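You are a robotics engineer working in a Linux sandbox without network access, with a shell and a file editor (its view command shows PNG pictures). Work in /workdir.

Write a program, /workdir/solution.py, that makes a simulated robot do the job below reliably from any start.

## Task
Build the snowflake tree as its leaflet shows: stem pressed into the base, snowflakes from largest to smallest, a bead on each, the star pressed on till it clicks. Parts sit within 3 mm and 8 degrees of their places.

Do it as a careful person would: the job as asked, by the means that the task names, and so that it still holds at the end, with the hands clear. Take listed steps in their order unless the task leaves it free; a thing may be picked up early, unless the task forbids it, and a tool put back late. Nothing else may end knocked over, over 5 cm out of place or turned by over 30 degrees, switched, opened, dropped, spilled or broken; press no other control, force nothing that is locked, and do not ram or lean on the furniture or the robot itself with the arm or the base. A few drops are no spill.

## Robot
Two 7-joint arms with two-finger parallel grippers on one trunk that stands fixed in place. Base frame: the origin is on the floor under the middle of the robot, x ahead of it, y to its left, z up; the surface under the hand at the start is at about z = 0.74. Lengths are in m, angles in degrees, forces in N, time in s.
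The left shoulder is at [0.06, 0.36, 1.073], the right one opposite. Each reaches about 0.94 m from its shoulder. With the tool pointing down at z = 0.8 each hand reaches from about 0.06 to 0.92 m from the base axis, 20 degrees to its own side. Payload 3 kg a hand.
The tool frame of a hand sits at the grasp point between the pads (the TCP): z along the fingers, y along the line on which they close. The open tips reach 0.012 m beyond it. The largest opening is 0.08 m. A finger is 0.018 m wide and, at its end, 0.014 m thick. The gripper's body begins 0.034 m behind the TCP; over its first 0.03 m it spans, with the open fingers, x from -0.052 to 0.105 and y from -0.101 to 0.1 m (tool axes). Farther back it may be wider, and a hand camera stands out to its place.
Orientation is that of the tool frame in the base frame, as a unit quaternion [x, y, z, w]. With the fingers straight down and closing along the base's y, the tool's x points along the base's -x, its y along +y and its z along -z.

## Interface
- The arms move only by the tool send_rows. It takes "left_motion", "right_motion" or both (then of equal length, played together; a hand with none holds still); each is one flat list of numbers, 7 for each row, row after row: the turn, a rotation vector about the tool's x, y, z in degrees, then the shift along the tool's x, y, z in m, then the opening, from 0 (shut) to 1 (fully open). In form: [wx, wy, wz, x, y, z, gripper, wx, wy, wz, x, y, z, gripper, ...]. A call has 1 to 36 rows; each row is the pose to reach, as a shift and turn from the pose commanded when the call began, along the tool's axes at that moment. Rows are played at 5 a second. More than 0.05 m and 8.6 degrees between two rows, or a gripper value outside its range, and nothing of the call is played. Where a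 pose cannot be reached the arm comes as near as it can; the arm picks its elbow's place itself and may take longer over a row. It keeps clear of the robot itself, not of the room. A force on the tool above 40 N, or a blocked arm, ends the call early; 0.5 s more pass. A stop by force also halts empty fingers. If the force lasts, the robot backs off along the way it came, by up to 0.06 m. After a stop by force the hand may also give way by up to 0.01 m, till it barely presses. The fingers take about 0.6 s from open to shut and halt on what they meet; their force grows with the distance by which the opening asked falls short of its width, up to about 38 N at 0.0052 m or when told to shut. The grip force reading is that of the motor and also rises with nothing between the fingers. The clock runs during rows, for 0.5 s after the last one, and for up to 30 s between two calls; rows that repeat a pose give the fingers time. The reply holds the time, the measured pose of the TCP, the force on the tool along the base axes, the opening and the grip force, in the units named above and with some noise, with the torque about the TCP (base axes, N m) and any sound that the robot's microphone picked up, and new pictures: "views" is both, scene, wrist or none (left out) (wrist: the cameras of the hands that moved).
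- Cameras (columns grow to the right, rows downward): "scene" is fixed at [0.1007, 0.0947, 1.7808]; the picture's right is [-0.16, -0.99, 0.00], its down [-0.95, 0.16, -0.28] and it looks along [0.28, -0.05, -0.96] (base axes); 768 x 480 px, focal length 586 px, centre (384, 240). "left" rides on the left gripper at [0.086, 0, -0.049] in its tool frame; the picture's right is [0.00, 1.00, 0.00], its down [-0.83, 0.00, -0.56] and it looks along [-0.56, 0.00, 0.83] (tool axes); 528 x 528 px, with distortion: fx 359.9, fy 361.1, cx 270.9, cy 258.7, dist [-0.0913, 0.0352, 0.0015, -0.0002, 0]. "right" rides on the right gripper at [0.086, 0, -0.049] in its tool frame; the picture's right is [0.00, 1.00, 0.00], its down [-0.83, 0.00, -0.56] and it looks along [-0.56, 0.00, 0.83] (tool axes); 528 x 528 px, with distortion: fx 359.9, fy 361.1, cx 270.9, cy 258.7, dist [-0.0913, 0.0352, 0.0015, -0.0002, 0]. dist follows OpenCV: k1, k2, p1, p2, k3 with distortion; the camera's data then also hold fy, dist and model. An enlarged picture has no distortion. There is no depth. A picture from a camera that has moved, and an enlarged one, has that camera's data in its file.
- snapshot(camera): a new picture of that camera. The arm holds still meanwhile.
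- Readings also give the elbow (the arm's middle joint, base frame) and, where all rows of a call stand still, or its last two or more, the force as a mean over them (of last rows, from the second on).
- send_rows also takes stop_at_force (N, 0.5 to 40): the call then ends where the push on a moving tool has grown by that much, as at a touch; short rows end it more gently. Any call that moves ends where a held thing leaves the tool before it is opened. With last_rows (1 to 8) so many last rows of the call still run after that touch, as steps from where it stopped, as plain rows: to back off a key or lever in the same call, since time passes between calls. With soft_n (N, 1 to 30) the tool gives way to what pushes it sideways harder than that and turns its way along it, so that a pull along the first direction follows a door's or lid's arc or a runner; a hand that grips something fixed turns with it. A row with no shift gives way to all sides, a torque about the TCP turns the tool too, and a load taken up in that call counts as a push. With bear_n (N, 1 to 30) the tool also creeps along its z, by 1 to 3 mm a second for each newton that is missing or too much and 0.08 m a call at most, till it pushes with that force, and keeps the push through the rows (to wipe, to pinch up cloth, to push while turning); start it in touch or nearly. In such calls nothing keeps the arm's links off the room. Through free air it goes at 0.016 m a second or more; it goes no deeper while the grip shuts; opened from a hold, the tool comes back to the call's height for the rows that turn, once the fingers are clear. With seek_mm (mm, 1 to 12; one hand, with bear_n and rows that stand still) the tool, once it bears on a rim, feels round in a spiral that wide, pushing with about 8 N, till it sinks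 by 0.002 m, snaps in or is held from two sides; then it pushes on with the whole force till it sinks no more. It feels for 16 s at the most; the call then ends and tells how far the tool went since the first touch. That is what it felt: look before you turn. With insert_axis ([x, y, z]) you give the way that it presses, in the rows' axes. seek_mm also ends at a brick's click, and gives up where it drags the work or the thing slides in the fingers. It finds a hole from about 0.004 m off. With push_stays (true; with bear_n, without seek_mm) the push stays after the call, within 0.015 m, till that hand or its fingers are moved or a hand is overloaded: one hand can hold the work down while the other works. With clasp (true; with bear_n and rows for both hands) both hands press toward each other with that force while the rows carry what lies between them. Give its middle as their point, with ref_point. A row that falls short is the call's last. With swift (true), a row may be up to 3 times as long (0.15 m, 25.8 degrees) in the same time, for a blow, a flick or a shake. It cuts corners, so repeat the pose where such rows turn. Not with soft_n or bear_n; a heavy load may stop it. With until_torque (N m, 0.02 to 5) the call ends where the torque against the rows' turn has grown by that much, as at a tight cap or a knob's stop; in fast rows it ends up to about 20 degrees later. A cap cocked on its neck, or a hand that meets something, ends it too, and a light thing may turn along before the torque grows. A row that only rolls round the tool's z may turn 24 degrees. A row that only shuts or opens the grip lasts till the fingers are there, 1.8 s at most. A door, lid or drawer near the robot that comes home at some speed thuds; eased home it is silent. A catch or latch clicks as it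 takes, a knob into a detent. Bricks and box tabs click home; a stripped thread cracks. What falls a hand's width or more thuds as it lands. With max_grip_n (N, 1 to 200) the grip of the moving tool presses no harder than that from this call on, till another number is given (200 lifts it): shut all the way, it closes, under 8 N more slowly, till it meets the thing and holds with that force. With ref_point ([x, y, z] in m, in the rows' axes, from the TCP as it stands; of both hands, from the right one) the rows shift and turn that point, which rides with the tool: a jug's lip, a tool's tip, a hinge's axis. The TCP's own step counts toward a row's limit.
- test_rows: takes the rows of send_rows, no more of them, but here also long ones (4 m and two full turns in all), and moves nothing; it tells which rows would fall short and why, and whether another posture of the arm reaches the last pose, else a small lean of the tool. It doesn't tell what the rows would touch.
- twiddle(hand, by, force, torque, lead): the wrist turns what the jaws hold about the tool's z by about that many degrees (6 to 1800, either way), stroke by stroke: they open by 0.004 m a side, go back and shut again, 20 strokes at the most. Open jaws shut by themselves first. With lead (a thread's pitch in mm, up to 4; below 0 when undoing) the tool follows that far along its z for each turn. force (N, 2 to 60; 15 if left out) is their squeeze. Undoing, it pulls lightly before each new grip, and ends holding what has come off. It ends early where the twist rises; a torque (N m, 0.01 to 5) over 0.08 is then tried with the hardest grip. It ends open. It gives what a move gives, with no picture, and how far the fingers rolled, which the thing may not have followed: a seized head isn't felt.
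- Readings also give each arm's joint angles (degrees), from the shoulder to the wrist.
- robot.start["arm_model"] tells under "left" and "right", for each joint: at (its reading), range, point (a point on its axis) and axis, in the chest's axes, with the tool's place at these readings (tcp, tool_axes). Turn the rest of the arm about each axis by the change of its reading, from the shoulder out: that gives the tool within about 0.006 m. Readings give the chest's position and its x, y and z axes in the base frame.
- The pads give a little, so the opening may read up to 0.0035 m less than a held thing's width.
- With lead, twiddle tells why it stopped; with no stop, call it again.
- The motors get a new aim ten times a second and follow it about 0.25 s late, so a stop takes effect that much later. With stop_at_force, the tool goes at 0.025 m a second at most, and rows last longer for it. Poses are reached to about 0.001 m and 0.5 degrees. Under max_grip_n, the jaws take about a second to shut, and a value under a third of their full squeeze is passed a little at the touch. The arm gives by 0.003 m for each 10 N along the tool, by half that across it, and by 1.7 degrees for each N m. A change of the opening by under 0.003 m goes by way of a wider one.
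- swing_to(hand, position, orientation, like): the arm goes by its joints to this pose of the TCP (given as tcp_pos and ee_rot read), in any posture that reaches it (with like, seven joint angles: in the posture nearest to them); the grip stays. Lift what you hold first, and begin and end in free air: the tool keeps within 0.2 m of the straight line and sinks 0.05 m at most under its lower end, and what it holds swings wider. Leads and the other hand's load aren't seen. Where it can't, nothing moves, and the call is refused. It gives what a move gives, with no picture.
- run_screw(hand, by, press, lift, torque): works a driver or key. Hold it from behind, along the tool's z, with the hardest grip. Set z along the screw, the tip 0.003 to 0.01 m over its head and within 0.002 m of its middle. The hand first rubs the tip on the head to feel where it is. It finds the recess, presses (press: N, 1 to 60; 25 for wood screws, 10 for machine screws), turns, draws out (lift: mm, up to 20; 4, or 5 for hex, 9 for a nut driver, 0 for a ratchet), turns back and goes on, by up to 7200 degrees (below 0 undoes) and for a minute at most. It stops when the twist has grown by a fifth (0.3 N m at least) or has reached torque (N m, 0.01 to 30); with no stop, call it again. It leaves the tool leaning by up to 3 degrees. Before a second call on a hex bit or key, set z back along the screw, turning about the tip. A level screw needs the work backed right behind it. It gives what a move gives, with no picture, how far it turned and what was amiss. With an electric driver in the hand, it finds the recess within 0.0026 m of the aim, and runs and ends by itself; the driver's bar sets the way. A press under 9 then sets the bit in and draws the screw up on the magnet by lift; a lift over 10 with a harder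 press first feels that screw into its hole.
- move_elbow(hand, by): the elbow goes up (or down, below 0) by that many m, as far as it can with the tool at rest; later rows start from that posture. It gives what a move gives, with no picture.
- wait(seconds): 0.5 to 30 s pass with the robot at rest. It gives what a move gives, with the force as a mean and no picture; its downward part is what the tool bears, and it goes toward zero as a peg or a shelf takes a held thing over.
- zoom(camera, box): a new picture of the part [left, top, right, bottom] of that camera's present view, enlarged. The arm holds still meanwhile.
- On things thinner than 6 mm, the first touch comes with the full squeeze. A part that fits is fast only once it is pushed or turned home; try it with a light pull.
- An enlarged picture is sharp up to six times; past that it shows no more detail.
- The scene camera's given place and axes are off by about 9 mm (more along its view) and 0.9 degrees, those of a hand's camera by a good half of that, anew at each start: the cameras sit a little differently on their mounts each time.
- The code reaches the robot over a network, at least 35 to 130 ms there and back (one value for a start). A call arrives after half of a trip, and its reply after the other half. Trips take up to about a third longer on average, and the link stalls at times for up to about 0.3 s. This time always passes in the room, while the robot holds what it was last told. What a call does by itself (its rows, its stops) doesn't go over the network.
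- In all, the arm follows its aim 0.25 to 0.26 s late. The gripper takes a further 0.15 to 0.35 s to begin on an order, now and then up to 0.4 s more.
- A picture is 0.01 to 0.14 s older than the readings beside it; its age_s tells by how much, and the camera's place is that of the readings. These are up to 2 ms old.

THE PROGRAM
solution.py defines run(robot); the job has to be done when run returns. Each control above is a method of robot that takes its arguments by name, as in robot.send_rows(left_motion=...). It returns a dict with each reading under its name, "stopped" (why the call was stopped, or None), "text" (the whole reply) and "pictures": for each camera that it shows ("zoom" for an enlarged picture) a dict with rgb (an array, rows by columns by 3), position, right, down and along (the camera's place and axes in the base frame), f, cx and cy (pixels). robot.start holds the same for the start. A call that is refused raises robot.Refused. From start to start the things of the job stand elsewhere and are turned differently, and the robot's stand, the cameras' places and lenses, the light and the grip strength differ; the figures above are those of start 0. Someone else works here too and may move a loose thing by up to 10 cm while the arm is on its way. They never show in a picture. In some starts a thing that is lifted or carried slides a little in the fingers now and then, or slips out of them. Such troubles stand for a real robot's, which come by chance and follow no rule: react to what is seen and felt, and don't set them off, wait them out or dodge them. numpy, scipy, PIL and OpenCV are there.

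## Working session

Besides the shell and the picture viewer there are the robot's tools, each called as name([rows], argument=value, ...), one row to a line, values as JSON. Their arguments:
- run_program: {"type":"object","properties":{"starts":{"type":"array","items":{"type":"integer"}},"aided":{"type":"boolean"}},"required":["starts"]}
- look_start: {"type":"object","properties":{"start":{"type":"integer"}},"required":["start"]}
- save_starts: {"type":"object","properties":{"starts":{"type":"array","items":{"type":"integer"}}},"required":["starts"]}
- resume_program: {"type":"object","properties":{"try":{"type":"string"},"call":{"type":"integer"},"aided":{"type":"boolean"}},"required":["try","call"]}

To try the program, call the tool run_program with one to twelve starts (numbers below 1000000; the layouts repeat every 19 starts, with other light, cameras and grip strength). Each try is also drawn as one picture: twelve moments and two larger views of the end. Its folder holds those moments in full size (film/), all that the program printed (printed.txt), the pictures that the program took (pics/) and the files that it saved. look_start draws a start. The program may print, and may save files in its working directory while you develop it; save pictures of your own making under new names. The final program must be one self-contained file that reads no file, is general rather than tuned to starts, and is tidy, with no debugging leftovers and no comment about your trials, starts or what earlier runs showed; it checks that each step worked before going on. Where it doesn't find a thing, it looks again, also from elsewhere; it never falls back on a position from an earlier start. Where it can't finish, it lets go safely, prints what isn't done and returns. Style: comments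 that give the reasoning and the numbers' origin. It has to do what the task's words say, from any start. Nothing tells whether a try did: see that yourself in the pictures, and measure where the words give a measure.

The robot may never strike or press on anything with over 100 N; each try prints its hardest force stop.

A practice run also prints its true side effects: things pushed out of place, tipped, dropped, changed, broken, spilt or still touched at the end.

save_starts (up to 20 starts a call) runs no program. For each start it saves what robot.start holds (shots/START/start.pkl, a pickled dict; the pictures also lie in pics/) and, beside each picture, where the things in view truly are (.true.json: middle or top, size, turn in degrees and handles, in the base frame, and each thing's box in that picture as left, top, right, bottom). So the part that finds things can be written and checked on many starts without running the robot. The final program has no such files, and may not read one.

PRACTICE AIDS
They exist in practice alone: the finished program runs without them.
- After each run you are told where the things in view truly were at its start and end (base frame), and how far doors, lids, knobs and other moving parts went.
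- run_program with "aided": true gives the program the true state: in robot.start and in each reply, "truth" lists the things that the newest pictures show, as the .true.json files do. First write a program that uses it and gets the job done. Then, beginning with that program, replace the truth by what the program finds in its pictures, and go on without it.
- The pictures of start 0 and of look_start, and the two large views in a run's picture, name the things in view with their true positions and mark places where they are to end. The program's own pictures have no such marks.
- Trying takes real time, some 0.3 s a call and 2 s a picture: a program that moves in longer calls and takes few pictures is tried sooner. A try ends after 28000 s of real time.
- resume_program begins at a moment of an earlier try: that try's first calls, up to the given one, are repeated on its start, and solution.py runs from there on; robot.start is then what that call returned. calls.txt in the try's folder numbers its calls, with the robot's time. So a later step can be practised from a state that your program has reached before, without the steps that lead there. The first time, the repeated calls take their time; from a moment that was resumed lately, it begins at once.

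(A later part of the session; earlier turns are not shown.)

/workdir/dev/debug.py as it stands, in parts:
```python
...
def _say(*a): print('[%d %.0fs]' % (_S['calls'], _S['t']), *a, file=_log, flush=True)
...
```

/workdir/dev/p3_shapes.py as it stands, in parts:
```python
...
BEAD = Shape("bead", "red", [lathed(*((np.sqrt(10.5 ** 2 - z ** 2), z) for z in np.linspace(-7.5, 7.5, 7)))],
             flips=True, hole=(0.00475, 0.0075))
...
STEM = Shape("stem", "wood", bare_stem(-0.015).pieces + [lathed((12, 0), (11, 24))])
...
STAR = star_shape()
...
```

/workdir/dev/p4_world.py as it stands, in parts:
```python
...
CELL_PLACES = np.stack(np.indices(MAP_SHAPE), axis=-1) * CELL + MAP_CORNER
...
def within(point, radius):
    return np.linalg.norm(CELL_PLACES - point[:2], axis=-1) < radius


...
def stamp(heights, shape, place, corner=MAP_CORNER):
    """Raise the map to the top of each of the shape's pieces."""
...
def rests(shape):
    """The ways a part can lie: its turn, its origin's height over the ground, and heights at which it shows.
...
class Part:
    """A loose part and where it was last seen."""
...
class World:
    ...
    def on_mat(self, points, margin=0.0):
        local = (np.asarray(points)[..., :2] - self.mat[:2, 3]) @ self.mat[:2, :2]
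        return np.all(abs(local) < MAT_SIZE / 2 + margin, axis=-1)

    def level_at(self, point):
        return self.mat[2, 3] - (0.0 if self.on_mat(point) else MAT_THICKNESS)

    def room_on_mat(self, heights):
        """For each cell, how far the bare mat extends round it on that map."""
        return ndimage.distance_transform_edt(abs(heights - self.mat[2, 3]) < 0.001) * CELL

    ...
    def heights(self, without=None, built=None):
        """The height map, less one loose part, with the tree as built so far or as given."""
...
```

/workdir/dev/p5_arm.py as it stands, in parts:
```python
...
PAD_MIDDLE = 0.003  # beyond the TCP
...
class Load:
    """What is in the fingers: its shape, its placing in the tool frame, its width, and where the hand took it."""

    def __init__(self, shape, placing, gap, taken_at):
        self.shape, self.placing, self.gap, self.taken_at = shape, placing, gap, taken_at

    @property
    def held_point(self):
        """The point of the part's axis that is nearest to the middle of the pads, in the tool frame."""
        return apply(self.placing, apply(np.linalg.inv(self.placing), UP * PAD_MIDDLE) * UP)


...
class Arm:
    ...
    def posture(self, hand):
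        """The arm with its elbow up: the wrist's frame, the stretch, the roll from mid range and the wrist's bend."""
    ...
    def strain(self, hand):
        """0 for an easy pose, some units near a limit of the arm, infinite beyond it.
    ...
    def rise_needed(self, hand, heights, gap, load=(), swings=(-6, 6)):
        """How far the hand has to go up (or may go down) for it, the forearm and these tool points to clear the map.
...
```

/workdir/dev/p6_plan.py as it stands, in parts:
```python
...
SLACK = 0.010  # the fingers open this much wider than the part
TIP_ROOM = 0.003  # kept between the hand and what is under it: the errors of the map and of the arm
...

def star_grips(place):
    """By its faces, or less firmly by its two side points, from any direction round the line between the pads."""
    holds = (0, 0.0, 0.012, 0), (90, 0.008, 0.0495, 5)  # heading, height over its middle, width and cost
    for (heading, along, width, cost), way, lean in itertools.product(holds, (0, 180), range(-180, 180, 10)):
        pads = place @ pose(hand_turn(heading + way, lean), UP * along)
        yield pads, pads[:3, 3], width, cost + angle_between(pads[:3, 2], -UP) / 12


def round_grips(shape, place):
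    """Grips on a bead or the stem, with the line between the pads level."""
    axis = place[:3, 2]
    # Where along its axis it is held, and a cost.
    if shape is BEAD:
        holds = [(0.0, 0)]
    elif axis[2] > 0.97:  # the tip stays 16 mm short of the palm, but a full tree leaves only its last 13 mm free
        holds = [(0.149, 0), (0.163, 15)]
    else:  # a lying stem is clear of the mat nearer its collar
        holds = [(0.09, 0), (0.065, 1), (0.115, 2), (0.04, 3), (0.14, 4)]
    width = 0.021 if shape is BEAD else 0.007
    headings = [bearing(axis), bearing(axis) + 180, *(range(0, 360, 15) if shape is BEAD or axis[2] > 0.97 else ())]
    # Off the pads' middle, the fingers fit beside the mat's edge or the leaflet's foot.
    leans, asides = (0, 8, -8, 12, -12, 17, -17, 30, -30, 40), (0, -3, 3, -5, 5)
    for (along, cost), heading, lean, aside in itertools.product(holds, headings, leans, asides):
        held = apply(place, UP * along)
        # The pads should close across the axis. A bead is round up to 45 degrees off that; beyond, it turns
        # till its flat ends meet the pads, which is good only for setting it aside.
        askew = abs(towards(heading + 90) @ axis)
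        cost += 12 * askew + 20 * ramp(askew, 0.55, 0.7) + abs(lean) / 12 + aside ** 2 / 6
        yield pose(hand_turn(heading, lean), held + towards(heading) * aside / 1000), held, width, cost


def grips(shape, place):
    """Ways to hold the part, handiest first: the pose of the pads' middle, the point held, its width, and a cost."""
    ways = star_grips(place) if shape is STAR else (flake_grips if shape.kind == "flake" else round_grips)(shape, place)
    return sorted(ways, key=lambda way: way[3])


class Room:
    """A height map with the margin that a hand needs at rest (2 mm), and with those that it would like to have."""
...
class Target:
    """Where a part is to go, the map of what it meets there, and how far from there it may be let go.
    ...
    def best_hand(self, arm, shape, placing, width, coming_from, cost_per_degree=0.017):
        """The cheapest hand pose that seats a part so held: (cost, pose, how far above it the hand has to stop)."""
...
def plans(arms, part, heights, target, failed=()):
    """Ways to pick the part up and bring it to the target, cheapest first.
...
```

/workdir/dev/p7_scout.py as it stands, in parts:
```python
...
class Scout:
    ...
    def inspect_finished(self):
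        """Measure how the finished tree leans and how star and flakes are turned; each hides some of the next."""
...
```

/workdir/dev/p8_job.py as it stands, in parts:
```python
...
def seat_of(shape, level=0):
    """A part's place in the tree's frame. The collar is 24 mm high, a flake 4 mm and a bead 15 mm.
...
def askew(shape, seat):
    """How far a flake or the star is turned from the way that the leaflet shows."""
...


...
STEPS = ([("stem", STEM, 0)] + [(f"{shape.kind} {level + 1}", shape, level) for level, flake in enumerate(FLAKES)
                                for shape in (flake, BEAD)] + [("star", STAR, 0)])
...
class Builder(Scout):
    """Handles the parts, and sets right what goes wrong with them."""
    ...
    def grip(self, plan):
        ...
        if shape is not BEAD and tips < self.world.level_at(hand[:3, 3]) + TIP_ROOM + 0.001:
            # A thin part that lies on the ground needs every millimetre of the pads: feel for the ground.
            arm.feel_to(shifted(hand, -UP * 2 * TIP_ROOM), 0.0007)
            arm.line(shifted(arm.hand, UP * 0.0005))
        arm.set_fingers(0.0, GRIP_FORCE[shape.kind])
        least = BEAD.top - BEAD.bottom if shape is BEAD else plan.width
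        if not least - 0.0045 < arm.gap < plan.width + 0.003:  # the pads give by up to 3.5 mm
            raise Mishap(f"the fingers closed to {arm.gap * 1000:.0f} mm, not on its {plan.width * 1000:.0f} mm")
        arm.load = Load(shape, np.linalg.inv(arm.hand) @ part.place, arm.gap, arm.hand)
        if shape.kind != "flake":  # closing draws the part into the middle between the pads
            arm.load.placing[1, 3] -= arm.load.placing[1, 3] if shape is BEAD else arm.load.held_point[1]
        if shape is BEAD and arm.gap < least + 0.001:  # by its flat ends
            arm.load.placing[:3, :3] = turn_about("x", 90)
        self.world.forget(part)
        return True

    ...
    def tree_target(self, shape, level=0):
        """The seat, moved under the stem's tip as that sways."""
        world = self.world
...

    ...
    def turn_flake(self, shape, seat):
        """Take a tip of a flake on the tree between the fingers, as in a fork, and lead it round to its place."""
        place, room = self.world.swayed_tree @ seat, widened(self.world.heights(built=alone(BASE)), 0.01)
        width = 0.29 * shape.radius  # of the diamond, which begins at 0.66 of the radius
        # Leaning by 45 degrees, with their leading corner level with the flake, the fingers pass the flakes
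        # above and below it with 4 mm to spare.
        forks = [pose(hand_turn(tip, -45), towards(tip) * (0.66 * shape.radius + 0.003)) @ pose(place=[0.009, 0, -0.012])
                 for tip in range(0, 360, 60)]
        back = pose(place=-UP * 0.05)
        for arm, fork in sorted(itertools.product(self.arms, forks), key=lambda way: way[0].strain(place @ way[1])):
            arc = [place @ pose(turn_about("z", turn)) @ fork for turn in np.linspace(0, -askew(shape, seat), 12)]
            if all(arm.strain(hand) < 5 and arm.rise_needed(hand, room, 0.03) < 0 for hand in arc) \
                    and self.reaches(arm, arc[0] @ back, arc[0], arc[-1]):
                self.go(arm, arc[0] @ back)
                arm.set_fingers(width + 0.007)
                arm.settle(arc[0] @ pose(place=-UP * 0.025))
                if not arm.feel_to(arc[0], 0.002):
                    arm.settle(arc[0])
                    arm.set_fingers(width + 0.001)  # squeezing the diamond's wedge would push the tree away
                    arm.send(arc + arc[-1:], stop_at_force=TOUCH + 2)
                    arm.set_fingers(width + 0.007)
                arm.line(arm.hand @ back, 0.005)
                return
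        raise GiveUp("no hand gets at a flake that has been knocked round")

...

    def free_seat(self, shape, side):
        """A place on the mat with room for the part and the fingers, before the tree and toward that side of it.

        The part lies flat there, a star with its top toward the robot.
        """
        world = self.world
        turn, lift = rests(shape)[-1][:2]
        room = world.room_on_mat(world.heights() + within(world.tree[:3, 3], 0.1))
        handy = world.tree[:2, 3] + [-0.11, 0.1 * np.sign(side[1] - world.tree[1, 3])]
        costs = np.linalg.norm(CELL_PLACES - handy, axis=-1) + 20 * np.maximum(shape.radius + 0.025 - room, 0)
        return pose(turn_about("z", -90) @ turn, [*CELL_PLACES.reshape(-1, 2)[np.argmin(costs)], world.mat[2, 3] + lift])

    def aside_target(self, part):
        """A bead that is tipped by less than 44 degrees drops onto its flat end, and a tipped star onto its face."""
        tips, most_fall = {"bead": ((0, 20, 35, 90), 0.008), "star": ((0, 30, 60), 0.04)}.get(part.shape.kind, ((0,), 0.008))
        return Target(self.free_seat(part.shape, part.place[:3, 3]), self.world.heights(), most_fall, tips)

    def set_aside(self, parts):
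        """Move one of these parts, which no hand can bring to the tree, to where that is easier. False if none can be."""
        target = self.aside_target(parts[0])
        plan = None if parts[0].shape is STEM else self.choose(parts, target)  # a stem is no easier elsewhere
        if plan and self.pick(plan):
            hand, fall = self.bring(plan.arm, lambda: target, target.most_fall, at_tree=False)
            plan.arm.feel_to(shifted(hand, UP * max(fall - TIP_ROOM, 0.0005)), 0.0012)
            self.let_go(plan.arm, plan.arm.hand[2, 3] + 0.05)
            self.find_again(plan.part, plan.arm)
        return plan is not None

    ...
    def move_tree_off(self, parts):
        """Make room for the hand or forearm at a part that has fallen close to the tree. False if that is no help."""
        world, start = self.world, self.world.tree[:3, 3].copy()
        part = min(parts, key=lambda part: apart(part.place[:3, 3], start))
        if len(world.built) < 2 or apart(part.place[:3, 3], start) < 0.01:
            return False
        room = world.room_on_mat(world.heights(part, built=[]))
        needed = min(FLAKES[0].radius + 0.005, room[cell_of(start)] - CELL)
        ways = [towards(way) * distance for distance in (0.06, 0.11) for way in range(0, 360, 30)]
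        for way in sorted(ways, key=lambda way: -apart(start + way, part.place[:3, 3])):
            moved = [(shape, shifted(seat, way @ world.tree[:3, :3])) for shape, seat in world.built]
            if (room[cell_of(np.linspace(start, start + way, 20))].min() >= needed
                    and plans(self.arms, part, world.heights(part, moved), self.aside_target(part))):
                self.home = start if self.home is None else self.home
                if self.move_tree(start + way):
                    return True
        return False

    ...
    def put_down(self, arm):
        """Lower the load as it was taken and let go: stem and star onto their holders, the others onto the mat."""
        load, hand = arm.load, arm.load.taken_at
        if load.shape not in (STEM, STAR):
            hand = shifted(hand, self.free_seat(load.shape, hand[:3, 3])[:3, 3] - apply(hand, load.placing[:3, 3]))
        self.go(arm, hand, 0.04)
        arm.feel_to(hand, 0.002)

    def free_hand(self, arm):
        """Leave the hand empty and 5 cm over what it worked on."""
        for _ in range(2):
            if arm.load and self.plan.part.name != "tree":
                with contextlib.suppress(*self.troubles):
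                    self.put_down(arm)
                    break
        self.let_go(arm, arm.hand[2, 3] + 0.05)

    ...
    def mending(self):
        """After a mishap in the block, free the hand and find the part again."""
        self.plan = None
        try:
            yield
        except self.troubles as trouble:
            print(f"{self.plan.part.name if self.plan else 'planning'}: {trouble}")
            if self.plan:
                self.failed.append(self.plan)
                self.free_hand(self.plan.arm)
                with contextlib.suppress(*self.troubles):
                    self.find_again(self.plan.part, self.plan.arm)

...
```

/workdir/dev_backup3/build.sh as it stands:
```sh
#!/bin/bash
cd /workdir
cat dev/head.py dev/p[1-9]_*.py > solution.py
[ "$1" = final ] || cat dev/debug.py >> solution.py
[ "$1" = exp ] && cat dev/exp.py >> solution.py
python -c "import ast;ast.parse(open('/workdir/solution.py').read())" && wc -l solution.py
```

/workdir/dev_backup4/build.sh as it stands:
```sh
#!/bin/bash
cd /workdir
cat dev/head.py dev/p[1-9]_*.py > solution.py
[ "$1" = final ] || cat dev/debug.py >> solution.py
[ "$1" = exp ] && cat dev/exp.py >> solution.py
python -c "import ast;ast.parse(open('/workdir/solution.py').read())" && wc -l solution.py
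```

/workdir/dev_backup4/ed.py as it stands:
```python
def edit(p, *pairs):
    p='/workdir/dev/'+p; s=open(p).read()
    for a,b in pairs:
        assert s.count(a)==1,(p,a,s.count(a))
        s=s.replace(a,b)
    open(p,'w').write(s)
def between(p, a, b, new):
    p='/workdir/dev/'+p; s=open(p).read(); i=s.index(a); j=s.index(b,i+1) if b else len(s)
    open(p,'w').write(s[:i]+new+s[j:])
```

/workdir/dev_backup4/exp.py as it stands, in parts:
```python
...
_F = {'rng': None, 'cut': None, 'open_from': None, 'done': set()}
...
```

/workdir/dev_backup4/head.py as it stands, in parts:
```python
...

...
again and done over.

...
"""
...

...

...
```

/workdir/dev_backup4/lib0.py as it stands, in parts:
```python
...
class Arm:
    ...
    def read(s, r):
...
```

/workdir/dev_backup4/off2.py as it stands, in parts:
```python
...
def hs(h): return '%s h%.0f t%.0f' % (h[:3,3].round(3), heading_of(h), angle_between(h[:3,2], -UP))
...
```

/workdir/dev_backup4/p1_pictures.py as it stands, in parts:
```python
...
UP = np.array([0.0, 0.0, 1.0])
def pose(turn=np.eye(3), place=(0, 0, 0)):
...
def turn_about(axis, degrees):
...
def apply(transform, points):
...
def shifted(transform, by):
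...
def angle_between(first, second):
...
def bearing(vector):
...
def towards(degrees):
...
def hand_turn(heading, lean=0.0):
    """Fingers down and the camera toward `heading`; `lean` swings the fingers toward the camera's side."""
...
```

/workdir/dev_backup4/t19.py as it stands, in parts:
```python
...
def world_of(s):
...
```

```bash
cd /workdir; python - <<'EOF'
exec(open('dev/ed.py').read())
edit('p5_arm.py',('''    """What is in the fingers: its shape, its placing in the tool frame, its width, and where the hand took it."""

    def __init__(self, shape, placing, gap, taken_at):
        self.shape, self.placing, self.gap, self.taken_at = shape, placing, gap, taken_at
''','''    """A part in the fingers, with its placing in the tool frame, its width, and where the hand took it."""

    def __init__(self, part, placing, gap, taken_at):
        self.name, self.shape, self.placing, self.gap, self.taken_at = part.name, part.shape, placing, gap, taken_at
'''))
edit('p8_job.py',('Load(shape, np','Load(part, np'),('''if arm.load and self.plan.part.name != "tree":''','''if arm.load and arm.load.name != "tree":'''),
('''            print(f"{self.plan.part.name if self.plan else 'planning'}: {trouble}")
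''','''            print(f"{self.plan.part.name if self.plan else 'between grips'}: {trouble}")
'''),
('''        forks = [pose(hand_turn(tip, -45), towards(tip) * (0.66 * shape.radius + 0.003)) @ pose(place=[0.009, 0, -0.012])
                 for tip in range(0, 360, 60)]
        back = pose(place=-UP * 0.05)
''','''        corner, back = pose(place=[0.009, 0, -0.012]), pose(place=-UP * 0.05)
        forks = [pose(hand_turn(tip, -45), towards(tip) * (0.66 * shape.radius + 0.003)) @ corner
                 for tip in range(0, 360, 60)]
'''),
('''        return pose(turn_about("z", -90) @ turn, [*CELL_PLACES.reshape(-1, 2)[np.argmin(costs)], world.mat[2, 3] + lift])
''','''        spot = CELL_PLACES.reshape(-1, 2)[np.argmin(costs)]
        return pose(turn_about("z", -90) @ turn, [*spot, world.mat[2, 3] + lift])
'''),
('''        """A bead that is tipped by less than 44 degrees drops onto its flat end, and a tipped star onto its face."""
        tips, most_fall = {"bead": ((0, 20, 35, 90), 0.008), "star": ((0, 30, 60), 0.04)}.get(part.shape.kind, ((0,), 0.008))
        return Target(self.free_seat(part.shape, part.place[:3, 3]), self.world.heights(), most_fall, tips)
''','''        """A bead that is tipped by less than 44 degrees drops onto its flat end, and a tipped star onto its face."""
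        tips = {"bead": (0, 20, 35, 90), "star": (0, 30, 60)}.get(part.shape.kind, (0,))
        most_fall = 0.04 if part.shape is STAR else 0.008
        return Target(self.free_seat(part.shape, part.place[:3, 3]), self.world.heights(), most_fall, tips)
'''),
('''        """Move one of these parts, which no hand can bring to the tree, to where that is easier. False if none can be."""
''','''        """Move one of these parts to where it is easier to bring to the tree. False if no hand gets at any."""
'''),
('''        """Make room for the hand or forearm at a part that has fallen close to the tree. False if that is no help."""
''','''        """Make room for hand and forearm at a part that has fallen close to the tree. False if that is no help."""
'''))
EOF
awk 'length>120{print FILENAME": "FNR": "length}' dev/p*.py dev/head.py
cat > dev/t33.py <<'EOF'
# fallen parts at random: is there a plan?
exec(open('/workdir/dev/t19.py').read())
import time
rng=np.random.default_rng(int(sys.argv[1])); kinds=sys.argv[3:]
for n in range(int(sys.argv[2])):
    s=int(rng.choice([0,1,2,3,4,5,6,7,8,9,10,12,13,14,15,16,18])); B,W=world_of(s)
    kind=kinds[n%len(kinds)]
    step={'stem':0,'star':15,'flake':1+2*rng.integers(7),'bead':2+2*rng.integers(7)}[kind]
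    for name,shape,level in STEPS[:step]:
        p=[p for p in W.loose if p.shape is shape][0]; W.loose.remove(p); W.built.append((shape,seat_of(shape,level)))
    name,shape,level=STEPS[step]
    for p in [p for p in W.loose if p.shape is shape][:7 if kind=='bead' else 1]: W.loose.remove(p)
    H=W.heights(built=W.built[:1])
    while True:
        turn,lift=rests(shape)[-1][:2]; how='flat'
        if kind=='star' and rng.random()<.35: a=rng.choice([72,144]); turn,lift=turn_about('y',a),.021; how='edge%d'%a
        if kind=='bead' and rng.random()<.4: turn,lift=turn_about('y',90),.0105; how='side'
        spot=W.tree[:3,3]+[*rng.normal(0,.11,2),0]
        place=pose(turn_about('z',rng.uniform(0,360))@turn,[*spot[:2],W.level_at(spot)+lift])
        T=np.zeros_like(H); stamp(T,shape,place); m=T>0
        if np.all(abs(H[m]-W.level_at(spot))<.002) and W.on_mat(spot,.05): break
    part=Part(name,shape,place); W.loose.append(part); t=time.time()
    r=plans(B.arms,part,W.heights(part),B.tree_target(shape,level)); res='direct c%.0f tilt %.0f'%(r[0].cost,angle_between(r[0].end[:3,2],-UP)) if r else None
    if not r:
        tg=B.aside_target(part); r=plans(B.arms,part,W.heights(part),tg)
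        if r and shape is not STEM:
            p2=Part(name,shape,tg.seat); res='aside c%.0f then %s'%(r[0].cost,bool(plans(B.arms,p2,W.heights(part),B.tree_target(shape,level))))
        else:
            B.move_tree=lambda spot: True
            res='TREEMOVE' if B.move_tree_off([part]) else 'NONE !!!!!'
    print(s,name,how,((spot-W.tree[:3,3])[:2]*1e3).round(),'yaw %.0f'%bearing(place[:3,2]),res,'%.0fs'%(time.time()-t),flush=True)
EOF
(timeout 500 python dev/t33.py 1 40 star > /tmp/a.txt 2>&1 &  timeout 500 python dev/t33.py 2 30 stem > /tmp/b.txt 2>&1; wait); cat /tmp/a.txt /tmp/b.txt
```

```text
dev/p8_job.py: 407: 121
8 star edge144 [-143.  100.] yaw 152 aside c22 then False 1s
4 star edge72 [-86. -28.] yaw -90 TREEMOVE 1s
6 star flat [71. 73.] yaw 100 direct c29 tilt 60 0s
15 star flat [-135.  -75.] yaw 4 direct c22 tilt 90 0s
1 star flat [98. 35.] yaw -21 TREEMOVE 1s
9 star edge72 [-118.  101.] yaw -44 direct c7 tilt 70 0s
5 star edge72 [  30. -108.] yaw -59 direct c8 tilt 50 0s
18 star flat [  84. -181.] yaw -36 direct c22 tilt 90 0s
3 star flat [-89.  83.] yaw -81 aside c12 then True 1s
8 star flat [-179. -131.] yaw -67 direct c36 tilt 60 0s
16 star flat [-72.  95.] yaw 138 NONE !!!!! 5s
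1 star flat [ -96. -167.] yaw -2 aside c12 then True 1s
5 star edge144 [-21.  94.] yaw 46 aside c27 then False 1s
4 star flat [-168. -271.] yaw 71 aside c11 then False 1s
9 star edge72 [ 65. -92.] yaw 113 direct c10 tilt 80 0s
16 star flat [-105.    1.] yaw -62 TREEMOVE 1s
18 star flat [-99. -43.] yaw -7 aside c16 then True 1s
2 star edge72 [ 23. -65.] yaw -129 TREEMOVE 1s
18 star edge72 [  18. -103.] yaw -0 TREEMOVE 1s
16 star flat [-125.  -86.] yaw 137 direct c31 tilt 70 0s
7 star flat [-107.  -33.] yaw 101 TREEMOVE 1s
15 star flat [  29. -155.] yaw 40 aside c12 then True 1s
3 star edge144 [-82.  75.] yaw 149 aside c21 then True 1s
0 star edge144 [-25. -95.] yaw 22 TREEMOVE 1s
4 star flat [-150.    3.] yaw 49 aside c10 then True 1s
18 star flat [-60. -69.] yaw -116 direct c26 tilt 70 0s
0 star edge72 [-80.  95.] yaw -133 TREEMOVE 1s
9 star flat [-25. -96.] yaw 36 aside c21 then True 1s
0 star edge144 [ 29. -86.] yaw -159 TREEMOVE 1s
2 star edge144 [-32. 158.] yaw 90 NONE !!!!! 5s
6 star edge72 [ 53. 176.] yaw 178 NONE !!!!! 4s
10 star edge144 [  8. -87.] yaw 63 TREEMOVE 1s
16 star flat [-37.  91.] yaw -157 TREEMOVE 1s
2 star flat [ 82. 234.] yaw -102 aside c9 then False 1s
0 star flat [-132.   57.] yaw -97 TREEMOVE 1s
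15 star flat [ 13. 167.] yaw 0 direct c22 tilt 90 0s
10 star flat [-11. 125.] yaw 56 NONE !!!!! 5s
8 star flat [   5. -121.] yaw 110 NONE !!!!! 4s
1 star edge144 [149. 194.] yaw -85 NONE !!!!! 4s
10 star flat [-167.   29.] yaw 61 direct c31 tilt 60 0s
15 stem flat [ 31. -61.] yaw -158 direct c13 tilt 86 5s
5 stem flat [-36. -87.] yaw 152 direct c11 tilt 94 5s
3 stem flat [-67.  14.] yaw 67 direct c12 tilt 93 3s
18 stem flat [93. 14.] yaw -115 direct c12 tilt 93 4s
8 stem flat [  5. -82.] yaw 139 direct c25 tilt 94 2s
10 stem flat [-60. -59.] yaw -9 direct c17 tilt 93 4s
6 stem flat [  55. -103.] yaw 74 direct c22 tilt 86 2s
18 stem flat [-150.  -89.] yaw -104 direct c18 tilt 76 3s
1 stem flat [  13. -139.] yaw 70 direct c18 tilt 63 2s
18 stem flat [-121.  -97.] yaw 5 direct c11 tilt 93 8s
12 stem flat [-173. -106.] yaw 18 direct c11 tilt 94 9s
13 stem flat [-82. -52.] yaw -99 direct c12 tilt 81 5s
9 stem flat [-144.  102.] yaw -12 direct c11 tilt 93 7s
7 stem flat [-104.  -63.] yaw -1 direct c14 tilt 76 5s
4 stem flat [-115.  114.] yaw -73 direct c11 tilt 93 6s
3 stem flat [-59.  67.] yaw 6 direct c16 tilt 93 2s
9 stem flat [ 94. -48.] yaw -175 NONE !!!!! 3s
16 stem flat [-88. -11.] yaw -84 direct c11 tilt 93 5s
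14 stem flat [-58.  75.] yaw -111 direct c11 tilt 93 5s
18 stem flat [-50.  78.] yaw -154 direct c12 tilt 94 8s
16 stem flat [-124.  199.] yaw -111 direct c17 tilt 93 2s
7 stem flat [38. 81.] yaw -70 direct c23 tilt 93 2s
18 stem flat [-148.  175.] yaw -77 direct c13 tilt 54 6s
3 stem flat [ 95. -20.] yaw 115 direct c19 tilt 93 2s
2 stem flat [ 172. -242.] yaw 90 NONE !!!!! 2s
18 stem flat [  4. -79.] yaw -162 direct c13 tilt 94 7s
0 stem flat [-104.   34.] yaw 33 direct c13 tilt 77 8s
12 stem flat [-71. 113.] yaw -25 direct c15 tilt 85 6s
1 stem flat [65. 30.] yaw 150 direct c17 tilt 94 3s
6 stem flat [-125. -104.] yaw -94 NONE !!!!! 5s
```

```bash
cd /workdir; cat > dev/t34.py <<'EOF'
exec(open('/workdir/dev/t19.py').read())
s,dx,dy,yaw=map(int,sys.argv[1:5]); B,W=world_of(s)
for name,shape,level in STEPS[:15]:
    p=[p for p in W.loose if p.shape is shape][0]; W.loose.remove(p); W.built.append((shape,seat_of(shape,level)))
W.loose=[]
place=pose(turn_about('z',yaw+90)@turn_about('x',90),[W.tree[0,3]+dx/1e3,W.tree[1,3]+dy/1e3,W.mat[2,3]+.006]); part=Part('star',STAR,place); W.loose=[part]
tg=B.tree_target(STAR); ta=B.aside_target(part); print('tree',W.tree[:3,3],'aside',ta.seat[:3,3]); room=Room(W.heights(part))
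for (pads,held,width,cost),arm in itertools.product(grips(STAR,place),B.arms):
    hand=pads@pose(place=-UP*PAD_MIDDLE)
    if hand[2,2]>-.7: continue
    rise=max(0.0, arm.rise_needed(hand, room.tight, width + SLACK) + TIP_ROOM); h=shifted(hand,UP*rise); across,_,along=(held-h[:3,3])@h[:3,:3]
    placing=np.linalg.inv(h)@place
    print(arm.side[0],hs(hand),'w',width,'strain %.1f rise %.3f across %.4f along %.4f'%(arm.strain(hand),rise,across,along),'tree %.1f'%tg.best_hand(arm,STAR,placing,width,h)[0],'aside %.1f'%ta.best_hand(arm,STAR,placing,width,h)[0])
EOF
python dev/t34.py 10 -11 125 56
```

```text
tree [0.59   0.0193 0.7735] aside [0.478  0.12   0.7575]
l [0.584 0.151 0.761] h-124 t0 w 0.0495 strain 1.2 rise 0.026 across 0.0000 along 0.0290 tree inf aside 2.7
r [0.584 0.151 0.761] h-124 t0 w 0.0495 strain 0.0 rise 0.026 across 0.0000 along 0.0290 tree inf aside 2.5
l [0.584 0.151 0.761] h56 t0 w 0.0495 strain 0.0 rise 0.026 across 0.0000 along 0.0290 tree inf aside 2.7
r [0.584 0.151 0.761] h56 t0 w 0.0495 strain 3.5 rise 0.026 across 0.0000 along 0.0290 tree inf aside 2.5
l [0.583 0.151 0.76 ] h-124 t10 w 0.0495 strain 3.1 rise 0.027 across 0.0048 along 0.0300 tree inf aside 3.5
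r [0.583 0.151 0.76 ] h-124 t10 w 0.0495 strain 0.0 rise 0.027 across 0.0048 along 0.0300 tree inf aside 3.2
l [0.584 0.151 0.76 ] h-124 t10 w 0.0495 strain 0.0 rise 0.026 across -0.0046 along 0.0290 tree inf aside 3.7
r [0.584 0.151 0.76 ] h-124 t10 w 0.0495 strain 2.0 rise 0.026 across -0.0046 along 0.0290 tree inf aside 3.3
l [0.584 0.151 0.76 ] h56 t10 w 0.0495 strain 0.0 rise 0.026 across 0.0046 along 0.0290 tree inf aside 3.7
r [0.584 0.151 0.76 ] h56 t10 w 0.0495 strain 5.4 rise 0.026 across 0.0046 along 0.0290 tree inf aside 3.3
l [0.583 0.151 0.76 ] h56 t10 w 0.0495 strain 0.0 rise 0.063 across -0.0110 along 0.0653 tree inf aside 3.2
r [0.583 0.151 0.76 ] h56 t10 w 0.0495 strain 3.8 rise 0.027 across -0.0048 along 0.0300 tree inf aside 3.2
l [0.583 0.15  0.76 ] h-124 t20 w 0.0495 strain inf rise 0.031 across 0.0107 along 0.0324 tree inf aside 4.8
r [0.583 0.15  0.76 ] h-124 t20 w 0.0495 strain 0.6 rise 0.031 across 0.0107 along 0.0324 tree inf aside 4.1
l [0.583 0.15  0.76 ] h56 t20 w 0.0495 strain 0.0 rise 0.086 across -0.0295 along 0.0841 tree inf aside 4.1
r [0.583 0.15  0.76 ] h56 t20 w 0.0495 strain inf rise 0.031 across -0.0107 along 0.0324 tree inf aside 4.1
l [0.584 0.152 0.76 ] h-124 t20 w 0.0495 strain 0.0 rise 0.028 across -0.0094 along 0.0289 tree inf aside 5.6
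r [0.584 0.152 0.76 ] h-124 t20 w 0.0495 strain inf rise 0.028 across -0.0094 along 0.0289 tree inf aside 4.1
l [0.584 0.152 0.76 ] h56 t20 w 0.0495 strain 0.0 rise 0.028 across 0.0094 along 0.0289 tree inf aside 5.6
r [0.584 0.152 0.76 ] h56 t20 w 0.0495 strain inf rise 0.028 across 0.0094 along 0.0289 tree inf aside 5.4
l [0.583 0.15  0.76 ] h-124 t30 w 0.0495 strain inf rise 0.086 across 0.0428 along 0.0772 tree inf aside 5.7
r [0.583 0.15  0.76 ] h-124 t30 w 0.0495 strain 1.6 rise 0.086 across 0.0428 along 0.0772 tree inf aside 5.0
l [0.583 0.15  0.76 ] h56 t30 w 0.0495 strain 0.0 rise 0.121 across -0.0603 along 0.1075 tree inf aside 5.0
r [0.583 0.15  0.76 ] h56 t30 w 0.0495 strain inf rise 0.086 across -0.0428 along 0.0772 tree inf aside 5.0
l [0.584 0.152 0.76 ] h-124 t30 w 0.0495 strain 0.0 rise 0.029 across -0.0146 along 0.0284 tree inf aside 8.3
r [0.584 0.152 0.76 ] h-124 t30 w 0.0495 strain inf rise 0.029 across -0.0146 along 0.0284 tree inf aside 5.0
l [0.584 0.152 0.76 ] h56 t30 w 0.0495 strain 0.0 rise 0.029 across 0.0146 along 0.0284 tree inf aside 8.3
r [0.584 0.152 0.76 ] h56 t30 w 0.0495 strain inf rise 0.029 across 0.0146 along 0.0284 tree 6.7 aside 8.2
l [0.585 0.153 0.76 ] h-124 t40 w 0.0495 strain 0.0 rise 0.030 across -0.0191 along 0.0257 tree inf aside 10.2
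r [0.585 0.153 0.76 ] h-124 t40 w 0.0495 strain inf rise 0.030 across -0.0191 along 0.0257 tree inf aside 5.8
l [0.585 0.153 0.76 ] h56 t40 w 0.0495 strain 0.0 rise 0.030 across 0.0191 along 0.0257 tree 5.9 aside 10.2
r [0.585 0.153 0.76 ] h56 t40 w 0.0495 strain inf rise 0.030 across 0.0191 along 0.0257 tree 5.9 aside 9.0
l [0.582 0.149 0.76 ] h-124 t40 w 0.0495 strain inf rise 0.113 across 0.0729 along 0.0899 tree inf aside 6.6
r [0.582 0.149 0.76 ] h-124 t40 w 0.0495 strain 3.6 rise 0.113 across 0.0729 along 0.0899 tree inf aside 5.8
l [0.582 0.149 0.76 ] h56 t40 w 0.0495 strain 0.0 rise 0.137 across -0.0882 along 0.1082 tree inf aside 5.8
r [0.582 0.149 0.76 ] h56 t40 w 0.0495 strain 4.4 rise 0.113 across -0.0729 along 0.0899 tree inf aside 5.8
```

```bash
cd /workdir; cat >> dev/t34.py <<'EOF'
EOF
sed -e 's/^tg=B.tree_target(STAR); ta=B.aside_target(part);/ta=B.aside_target(part); place=ta.seat; part.place=place; tg=B.tree_target(STAR);/' -e "s/^    print(arm.side/    if arm.strain(hand)<99 and tg.best_hand(arm,STAR,placing,width,h)[0]<99: print(arm.side/" dev/t34.py > dev/t35.py; python dev/t35.py 8 -143 100 0;  python dev/t35.py 4 -168 -271 0; python dev/t35.py 2 82 234 0; python dev/t35.py 3 -89 83 0
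```

```text
tree [ 0.5899 -0.0803  0.7732] aside [0.48   0.09   0.7572]
r [0.47 0.09 0.76] h-0 t40 w 0.0495 strain 0.0 rise 0.010 across -0.0062 along 0.0104 tree 9.3 aside 3.7
tree [0.6396 0.0201 0.7732] aside [ 0.528  -0.08    0.7572]
tree [ 0.6403 -0.0299  0.7732] aside [0.53   0.072  0.7572]
tree [0.7395 0.0194 0.7733] aside [0.624  0.168  0.7573]
l [0.614 0.168 0.76 ] h-180 t30 w 0.0495 strain 3.8 rise 0.009 across 0.0046 along 0.0110 tree 8.1 aside 6.6
r [0.614 0.168 0.76 ] h-180 t30 w 0.0495 strain 1.6 rise 0.009 across 0.0046 along 0.0110 tree 8.1 aside 4.4
r [0.614 0.168 0.76 ] h-0 t40 w 0.0495 strain 0.0 rise 0.010 across -0.0062 along 0.0104 tree 9.8 aside 3.7
r [0.614 0.168 0.76 ] h-180 t40 w 0.0495 strain 3.6 rise 0.011 across 0.0073 along 0.0118 tree 7.2 aside 7.2
```

```bash
cd /workdir; cat > dev/t36.py <<'EOF'
exec(open('/workdir/dev/t19.py').read())
for s in (0,4,3):
  B,W=world_of(s)
  for name,shape,level in STEPS[:15]: W.built.append((shape,seat_of(shape,level)))
  W.loose=[]; tg=B.tree_target(STAR)
  for arm in B.arms:
    for head,lean in ((0,50),(0,60),(0,90),(180,-50),(180,-60),(180,-90),(180,50),(0,-50)):
        h=pose(hand_turn(head,lean),tg.seat[:3,3]+UP*.008)@pose(place=-UP*.008)
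        print(s,arm.side,head,lean,'stretch %.2f roll %.0f bend %.0f'%arm.posture(h)[1:],'strain %.1f'%arm.strain(h),'rise %.3f'%arm.rise_needed(h,tg.room.tight,.06), 'noarm %.3f'%arm.rise_needed(h,tg.room.tight,.06,swings=()))
EOF
python dev/t36.py
```

```text
0 left 0 50 stretch 0.39 roll 17 bend 31 strain 0.0 rise -0.052 noarm -0.052
0 left 0 60 stretch 0.43 roll 157 bend -51 strain inf rise -0.052 noarm -0.052
0 left 0 90 stretch 0.45 roll 142 bend -85 strain inf rise -0.051 noarm -0.069
0 left 180 -50 stretch 0.39 roll -163 bend 31 strain inf rise -0.052 noarm -0.052
0 left 180 -60 stretch 0.43 roll -23 bend -51 strain inf rise -0.052 noarm -0.052
0 left 180 -90 stretch 0.45 roll -38 bend -85 strain inf rise -0.051 noarm -0.057
0 left 180 50 stretch 0.63 roll -71 bend 106 strain 0.0 rise -0.052 noarm -0.052
0 left 0 -50 stretch 0.63 roll 109 bend 106 strain 0.0 rise -0.052 noarm -0.052
0 right 0 50 stretch 0.42 roll -19 bend 33 strain 0.0 rise -0.052 noarm -0.052
0 right 0 60 stretch 0.41 roll -4 bend 42 strain 0.0 rise -0.052 noarm -0.052
0 right 0 90 stretch 0.49 roll -147 bend -83 strain inf rise -0.066 noarm -0.069
0 right 180 -50 stretch 0.42 roll 161 bend 33 strain inf rise -0.052 noarm -0.052
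0 right 180 -60 stretch 0.41 roll 176 bend 42 strain inf rise -0.052 noarm -0.052
0 right 180 -90 stretch 0.49 roll 33 bend -83 strain inf rise -0.057 noarm -0.057
0 right 180 50 stretch 0.65 roll 74 bend 107 strain 0.0 rise -0.052 noarm -0.052
0 right 0 -50 stretch 0.65 roll -106 bend 107 strain 0.0 rise -0.052 noarm -0.052
4 left 0 50 stretch 0.49 roll 28 bend 23 strain 0.0 rise -0.054 noarm -0.054
4 left 0 60 stretch 0.53 roll 166 bend -42 strain inf rise -0.052 noarm -0.052
4 left 0 90 stretch 0.55 roll 150 bend -75 strain inf rise -0.040 noarm -0.050
4 left 180 -50 stretch 0.49 roll -152 bend 23 strain inf rise -0.054 noarm -0.054
4 left 180 -60 stretch 0.53 roll -14 bend -42 strain inf rise -0.052 noarm -0.052
4 left 180 -90 stretch 0.55 roll -30 bend -75 strain inf rise -0.040 noarm -0.050
4 left 180 50 stretch 0.76 roll -74 bend 131 strain inf rise -0.052 noarm -0.052
4 left 0 -50 stretch 0.76 roll 106 bend 131 strain inf rise -0.052 noarm -0.052
4 right 0 50 stretch 0.51 roll -30 bend 26 strain 0.0 rise -0.054 noarm -0.054
4 right 0 60 stretch 0.53 roll -18 bend 32 strain 0.0 rise -0.052 noarm -0.052
4 right 0 90 stretch 0.58 roll -154 bend -73 strain inf rise -0.050 noarm -0.050
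4 right 180 -50 stretch 0.51 roll 150 bend 26 strain 3.8 rise -0.054 noarm -0.054
4 right 180 -60 stretch 0.53 roll 162 bend 32 strain inf rise -0.052 noarm -0.052
4 right 180 -90 stretch 0.58 roll 26 bend -73 strain inf rise -0.050 noarm -0.050
4 right 180 50 stretch 0.78 roll 77 bend 129 strain inf rise -0.052 noarm -0.052
4 right 0 -50 stretch 0.78 roll -103 bend 129 strain inf rise -0.052 noarm -0.052
3 left 0 50 stretch 0.57 roll 42 bend 19 strain 0.0 rise -0.054 noarm -0.054
3 left 0 60 stretch 0.61 roll 17 bend 35 strain 0.0 rise -0.052 noarm -0.052
3 left 0 90 stretch 0.62 roll 156 bend -64 strain inf rise -0.034 noarm -0.050
3 left 180 -50 stretch 0.57 roll -138 bend 19 strain 2.8 rise -0.054 noarm -0.054
3 left 180 -60 stretch 0.61 roll -163 bend 35 strain inf rise -0.052 noarm -0.052
3 left 180 -90 stretch 0.62 roll -24 bend -64 strain inf rise -0.034 noarm -0.050
3 left 180 50 stretch 0.85 roll -71 bend 131 strain inf rise -0.052 noarm -0.052
3 left 0 -50 stretch 0.85 roll 109 bend 131 strain inf rise -0.052 noarm -0.052
3 right 0 50 stretch 0.59 roll -45 bend 22 strain 0.0 rise -0.054 noarm -0.054
3 right 0 60 stretch 0.59 roll -27 bend 26 strain 0.0 rise -0.052 noarm -0.052
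3 right 0 90 stretch 0.65 roll -161 bend -62 strain inf rise -0.050 noarm -0.050
3 right 180 -50 stretch 0.59 roll 135 bend 22 strain 2.4 rise -0.054 noarm -0.054
3 right 180 -60 stretch 0.59 roll 153 bend 26 strain inf rise -0.052 noarm -0.052
3 right 180 -90 stretch 0.65 roll 19 bend -62 strain inf rise -0.050 noarm -0.050
3 right 180 50 stretch 0.87 roll 74 bend 130 strain inf rise -0.052 noarm -0.052
3 right 0 -50 stretch 0.87 roll -106 bend 130 strain inf rise -0.052 noarm -0.052
```

```bash
cd /workdir; python - <<'EOF'
exec(open('dev/ed.py').read())
between('p6_plan.py','def star_grips(place):','def round_grips(','''def star_grips(place):
    """By its faces, or less firmly by two of its points, from any direction round the line between the pads."""
    # The turn about its face's normal, the heading, the height over its middle, the width and a cost.
    holds = (0, 0, 0.0, 0.012, 0), (0, 90, 0.008, 0.0495, 5), (144, 90, 0.008, 0.0495, 10), (216, 90, 0.008, 0.0495, 10)
    for (turn, heading, along, width, cost), way, lean in itertools.product(holds, (0, 180), range(-180, 180, 10)):
        middle = place @ pose(turn_about("y", turn)) @ pose(hand_turn(heading + way, lean), UP * along)
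        for aside in (0, -3, 3):
            yield (middle @ pose(place=[aside / 1000, 0, 0]), middle[:3, 3], width,
                   cost + angle_between(middle[:3, 2], -UP) / 12 + aside ** 2 / 6)


''')
between('p8_job.py','    def free_seat(self, shape, side):','    def set_aside(','''    def free_seat(self, shape, side):
        """A place on the mat with room for the flat part and the fingers, before the tree and toward that side."""
        world = self.world
        turn, lift = rests(shape)[-1][:2]
        room = world.room_on_mat(world.heights() + within(world.tree[:3, 3], 0.1))
        handy = world.tree[:2, 3] + [-0.11, 0.1 * np.sign(side[1] - world.tree[1, 3])]
        costs = np.linalg.norm(CELL_PLACES - handy, axis=-1) + 20 * np.maximum(shape.radius + 0.025 - room, 0)
        return pose(turn, [*CELL_PLACES.reshape(-1, 2)[np.argmin(costs)], world.mat[2, 3] + lift])

    def aside_target(self, part):
        """A bead that is tipped by less than 44 degrees drops onto its flat end, and a tipped star onto its face."""
        seat, heights = self.free_seat(part.shape, part.place[:3, 3]), self.world.heights(part)
        if part.shape is not STAR:
            return Target(seat, heights, 0.008, (0, 20, 35, 90) if part.shape is BEAD else (0,))

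        def cost_from(place):
            found = plans(self.arms, Part(part.name, STAR, place), heights, self.tree_target(STAR))
            return found[0].cost if found else np.inf

        # A hand has to lean far over a lying star's top to seat it, so it matters which way that points.
        seats = [pose(turn_about("z", turn) @ seat[:3, :3], seat[:3, 3]) for turn in range(0, 360, 30)]
        return Target(min(seats, key=cost_from), heights, 0.04, (0, 30, 60))

''')
edit('p8_job.py',('''        ways = [towards(way) * distance''','''        target = self.aside_target(part)
        ways = [towards(way) * distance'''),('world.heights(part, moved), self.aside_target(part))','world.heights(part, moved), target)'),
('''            hand = shifted(hand, self.free_seat(load.shape, hand[:3, 3])[:3, 3] - apply(hand, load.placing[:3, 3]))
''','''            hand = shifted(hand, (self.free_seat(load.shape, hand[:3, 3]) - hand @ load.placing)[:3, 3])
'''))
EOF
(timeout 550 python dev/t33.py 1 40 star > /tmp/a.txt 2>&1 &  timeout 550 python dev/t33.py 3 60 flake bead > /tmp/b.txt 2>&1; wait); grep -v "direct\|then True" /tmp/a.txt; wc -l /tmp/a.txt; grep -v "direct\|then True" /tmp/b.txt; wc -l /tmp/b.txt
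```

```text
4 star edge72 [-86. -28.] yaw -90 TREEMOVE 33s
1 star flat [98. 35.] yaw -21 TREEMOVE 33s
2 star edge72 [ 23. -65.] yaw -129 TREEMOVE 33s
18 star edge72 [  18. -103.] yaw -0 TREEMOVE 32s
0 star edge72 [-80.  95.] yaw -133 TREEMOVE 37s
6 star edge72 [ 53. 176.] yaw 178 NONE !!!!! 42s
8 star flat [   5. -121.] yaw 110 NONE !!!!! 44s
38 /tmp/a.txt
5 flake 7 flat [ 39. -62.] yaw 0 TREEMOVE 1s
13 flake 7 flat [ 81. -44.] yaw 0 TREEMOVE 1s
2 flake 5 flat [ 80. -77.] yaw 0 TREEMOVE 1s
10 bead 5 flat [-24.  67.] yaw 0 TREEMOVE 9s
1 bead 2 flat [ 29. -59.] yaw 0 TREEMOVE 7s
12 flake 4 flat [77. 35.] yaw 0 TREEMOVE 1s
6 flake 5 flat [ 79. -79.] yaw 0 TREEMOVE 1s
4 bead 2 flat [-61. -14.] yaw 0 TREEMOVE 10s
60 /tmp/b.txt
```

```bash
cd /workdir; cat >> dev/exp.py <<'EOF'
_true_up = Builder.true_up
def _tu(self):
    global askew
    if 'knock' not in _F['done']:
        _F['done'].add('knock'); self.inspect_finished(); real = askew
        for k in _F['rng'].choice(7, 2, replace=False):
            angle = _F['rng'].choice([-1, 1])*_F['rng'].uniform(8, 28); askew = lambda shape, seat: angle
            _say('FAULT turn flake', k+1, -angle)
            try: self.turn_flake(*self.world.built[2+2*k])
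            finally: askew = real
            self.inspect_finished()
    return _true_up(self)
Builder.true_up = _tu
EOF
cat >> dev/debug.py <<'EOF'
_if = Builder.inspect_finished
def _ifin(self):
    _if(self); _say('  FINISHED turns', np.round([askew(*e) for e in self.world.built if e[0].step], 1), 'sway', (self.world.sway[:2]*1e3).round(1))
Builder.inspect_finished = _ifin
EOF
dev/build.sh exp
```

```text
2191 solution.py
```

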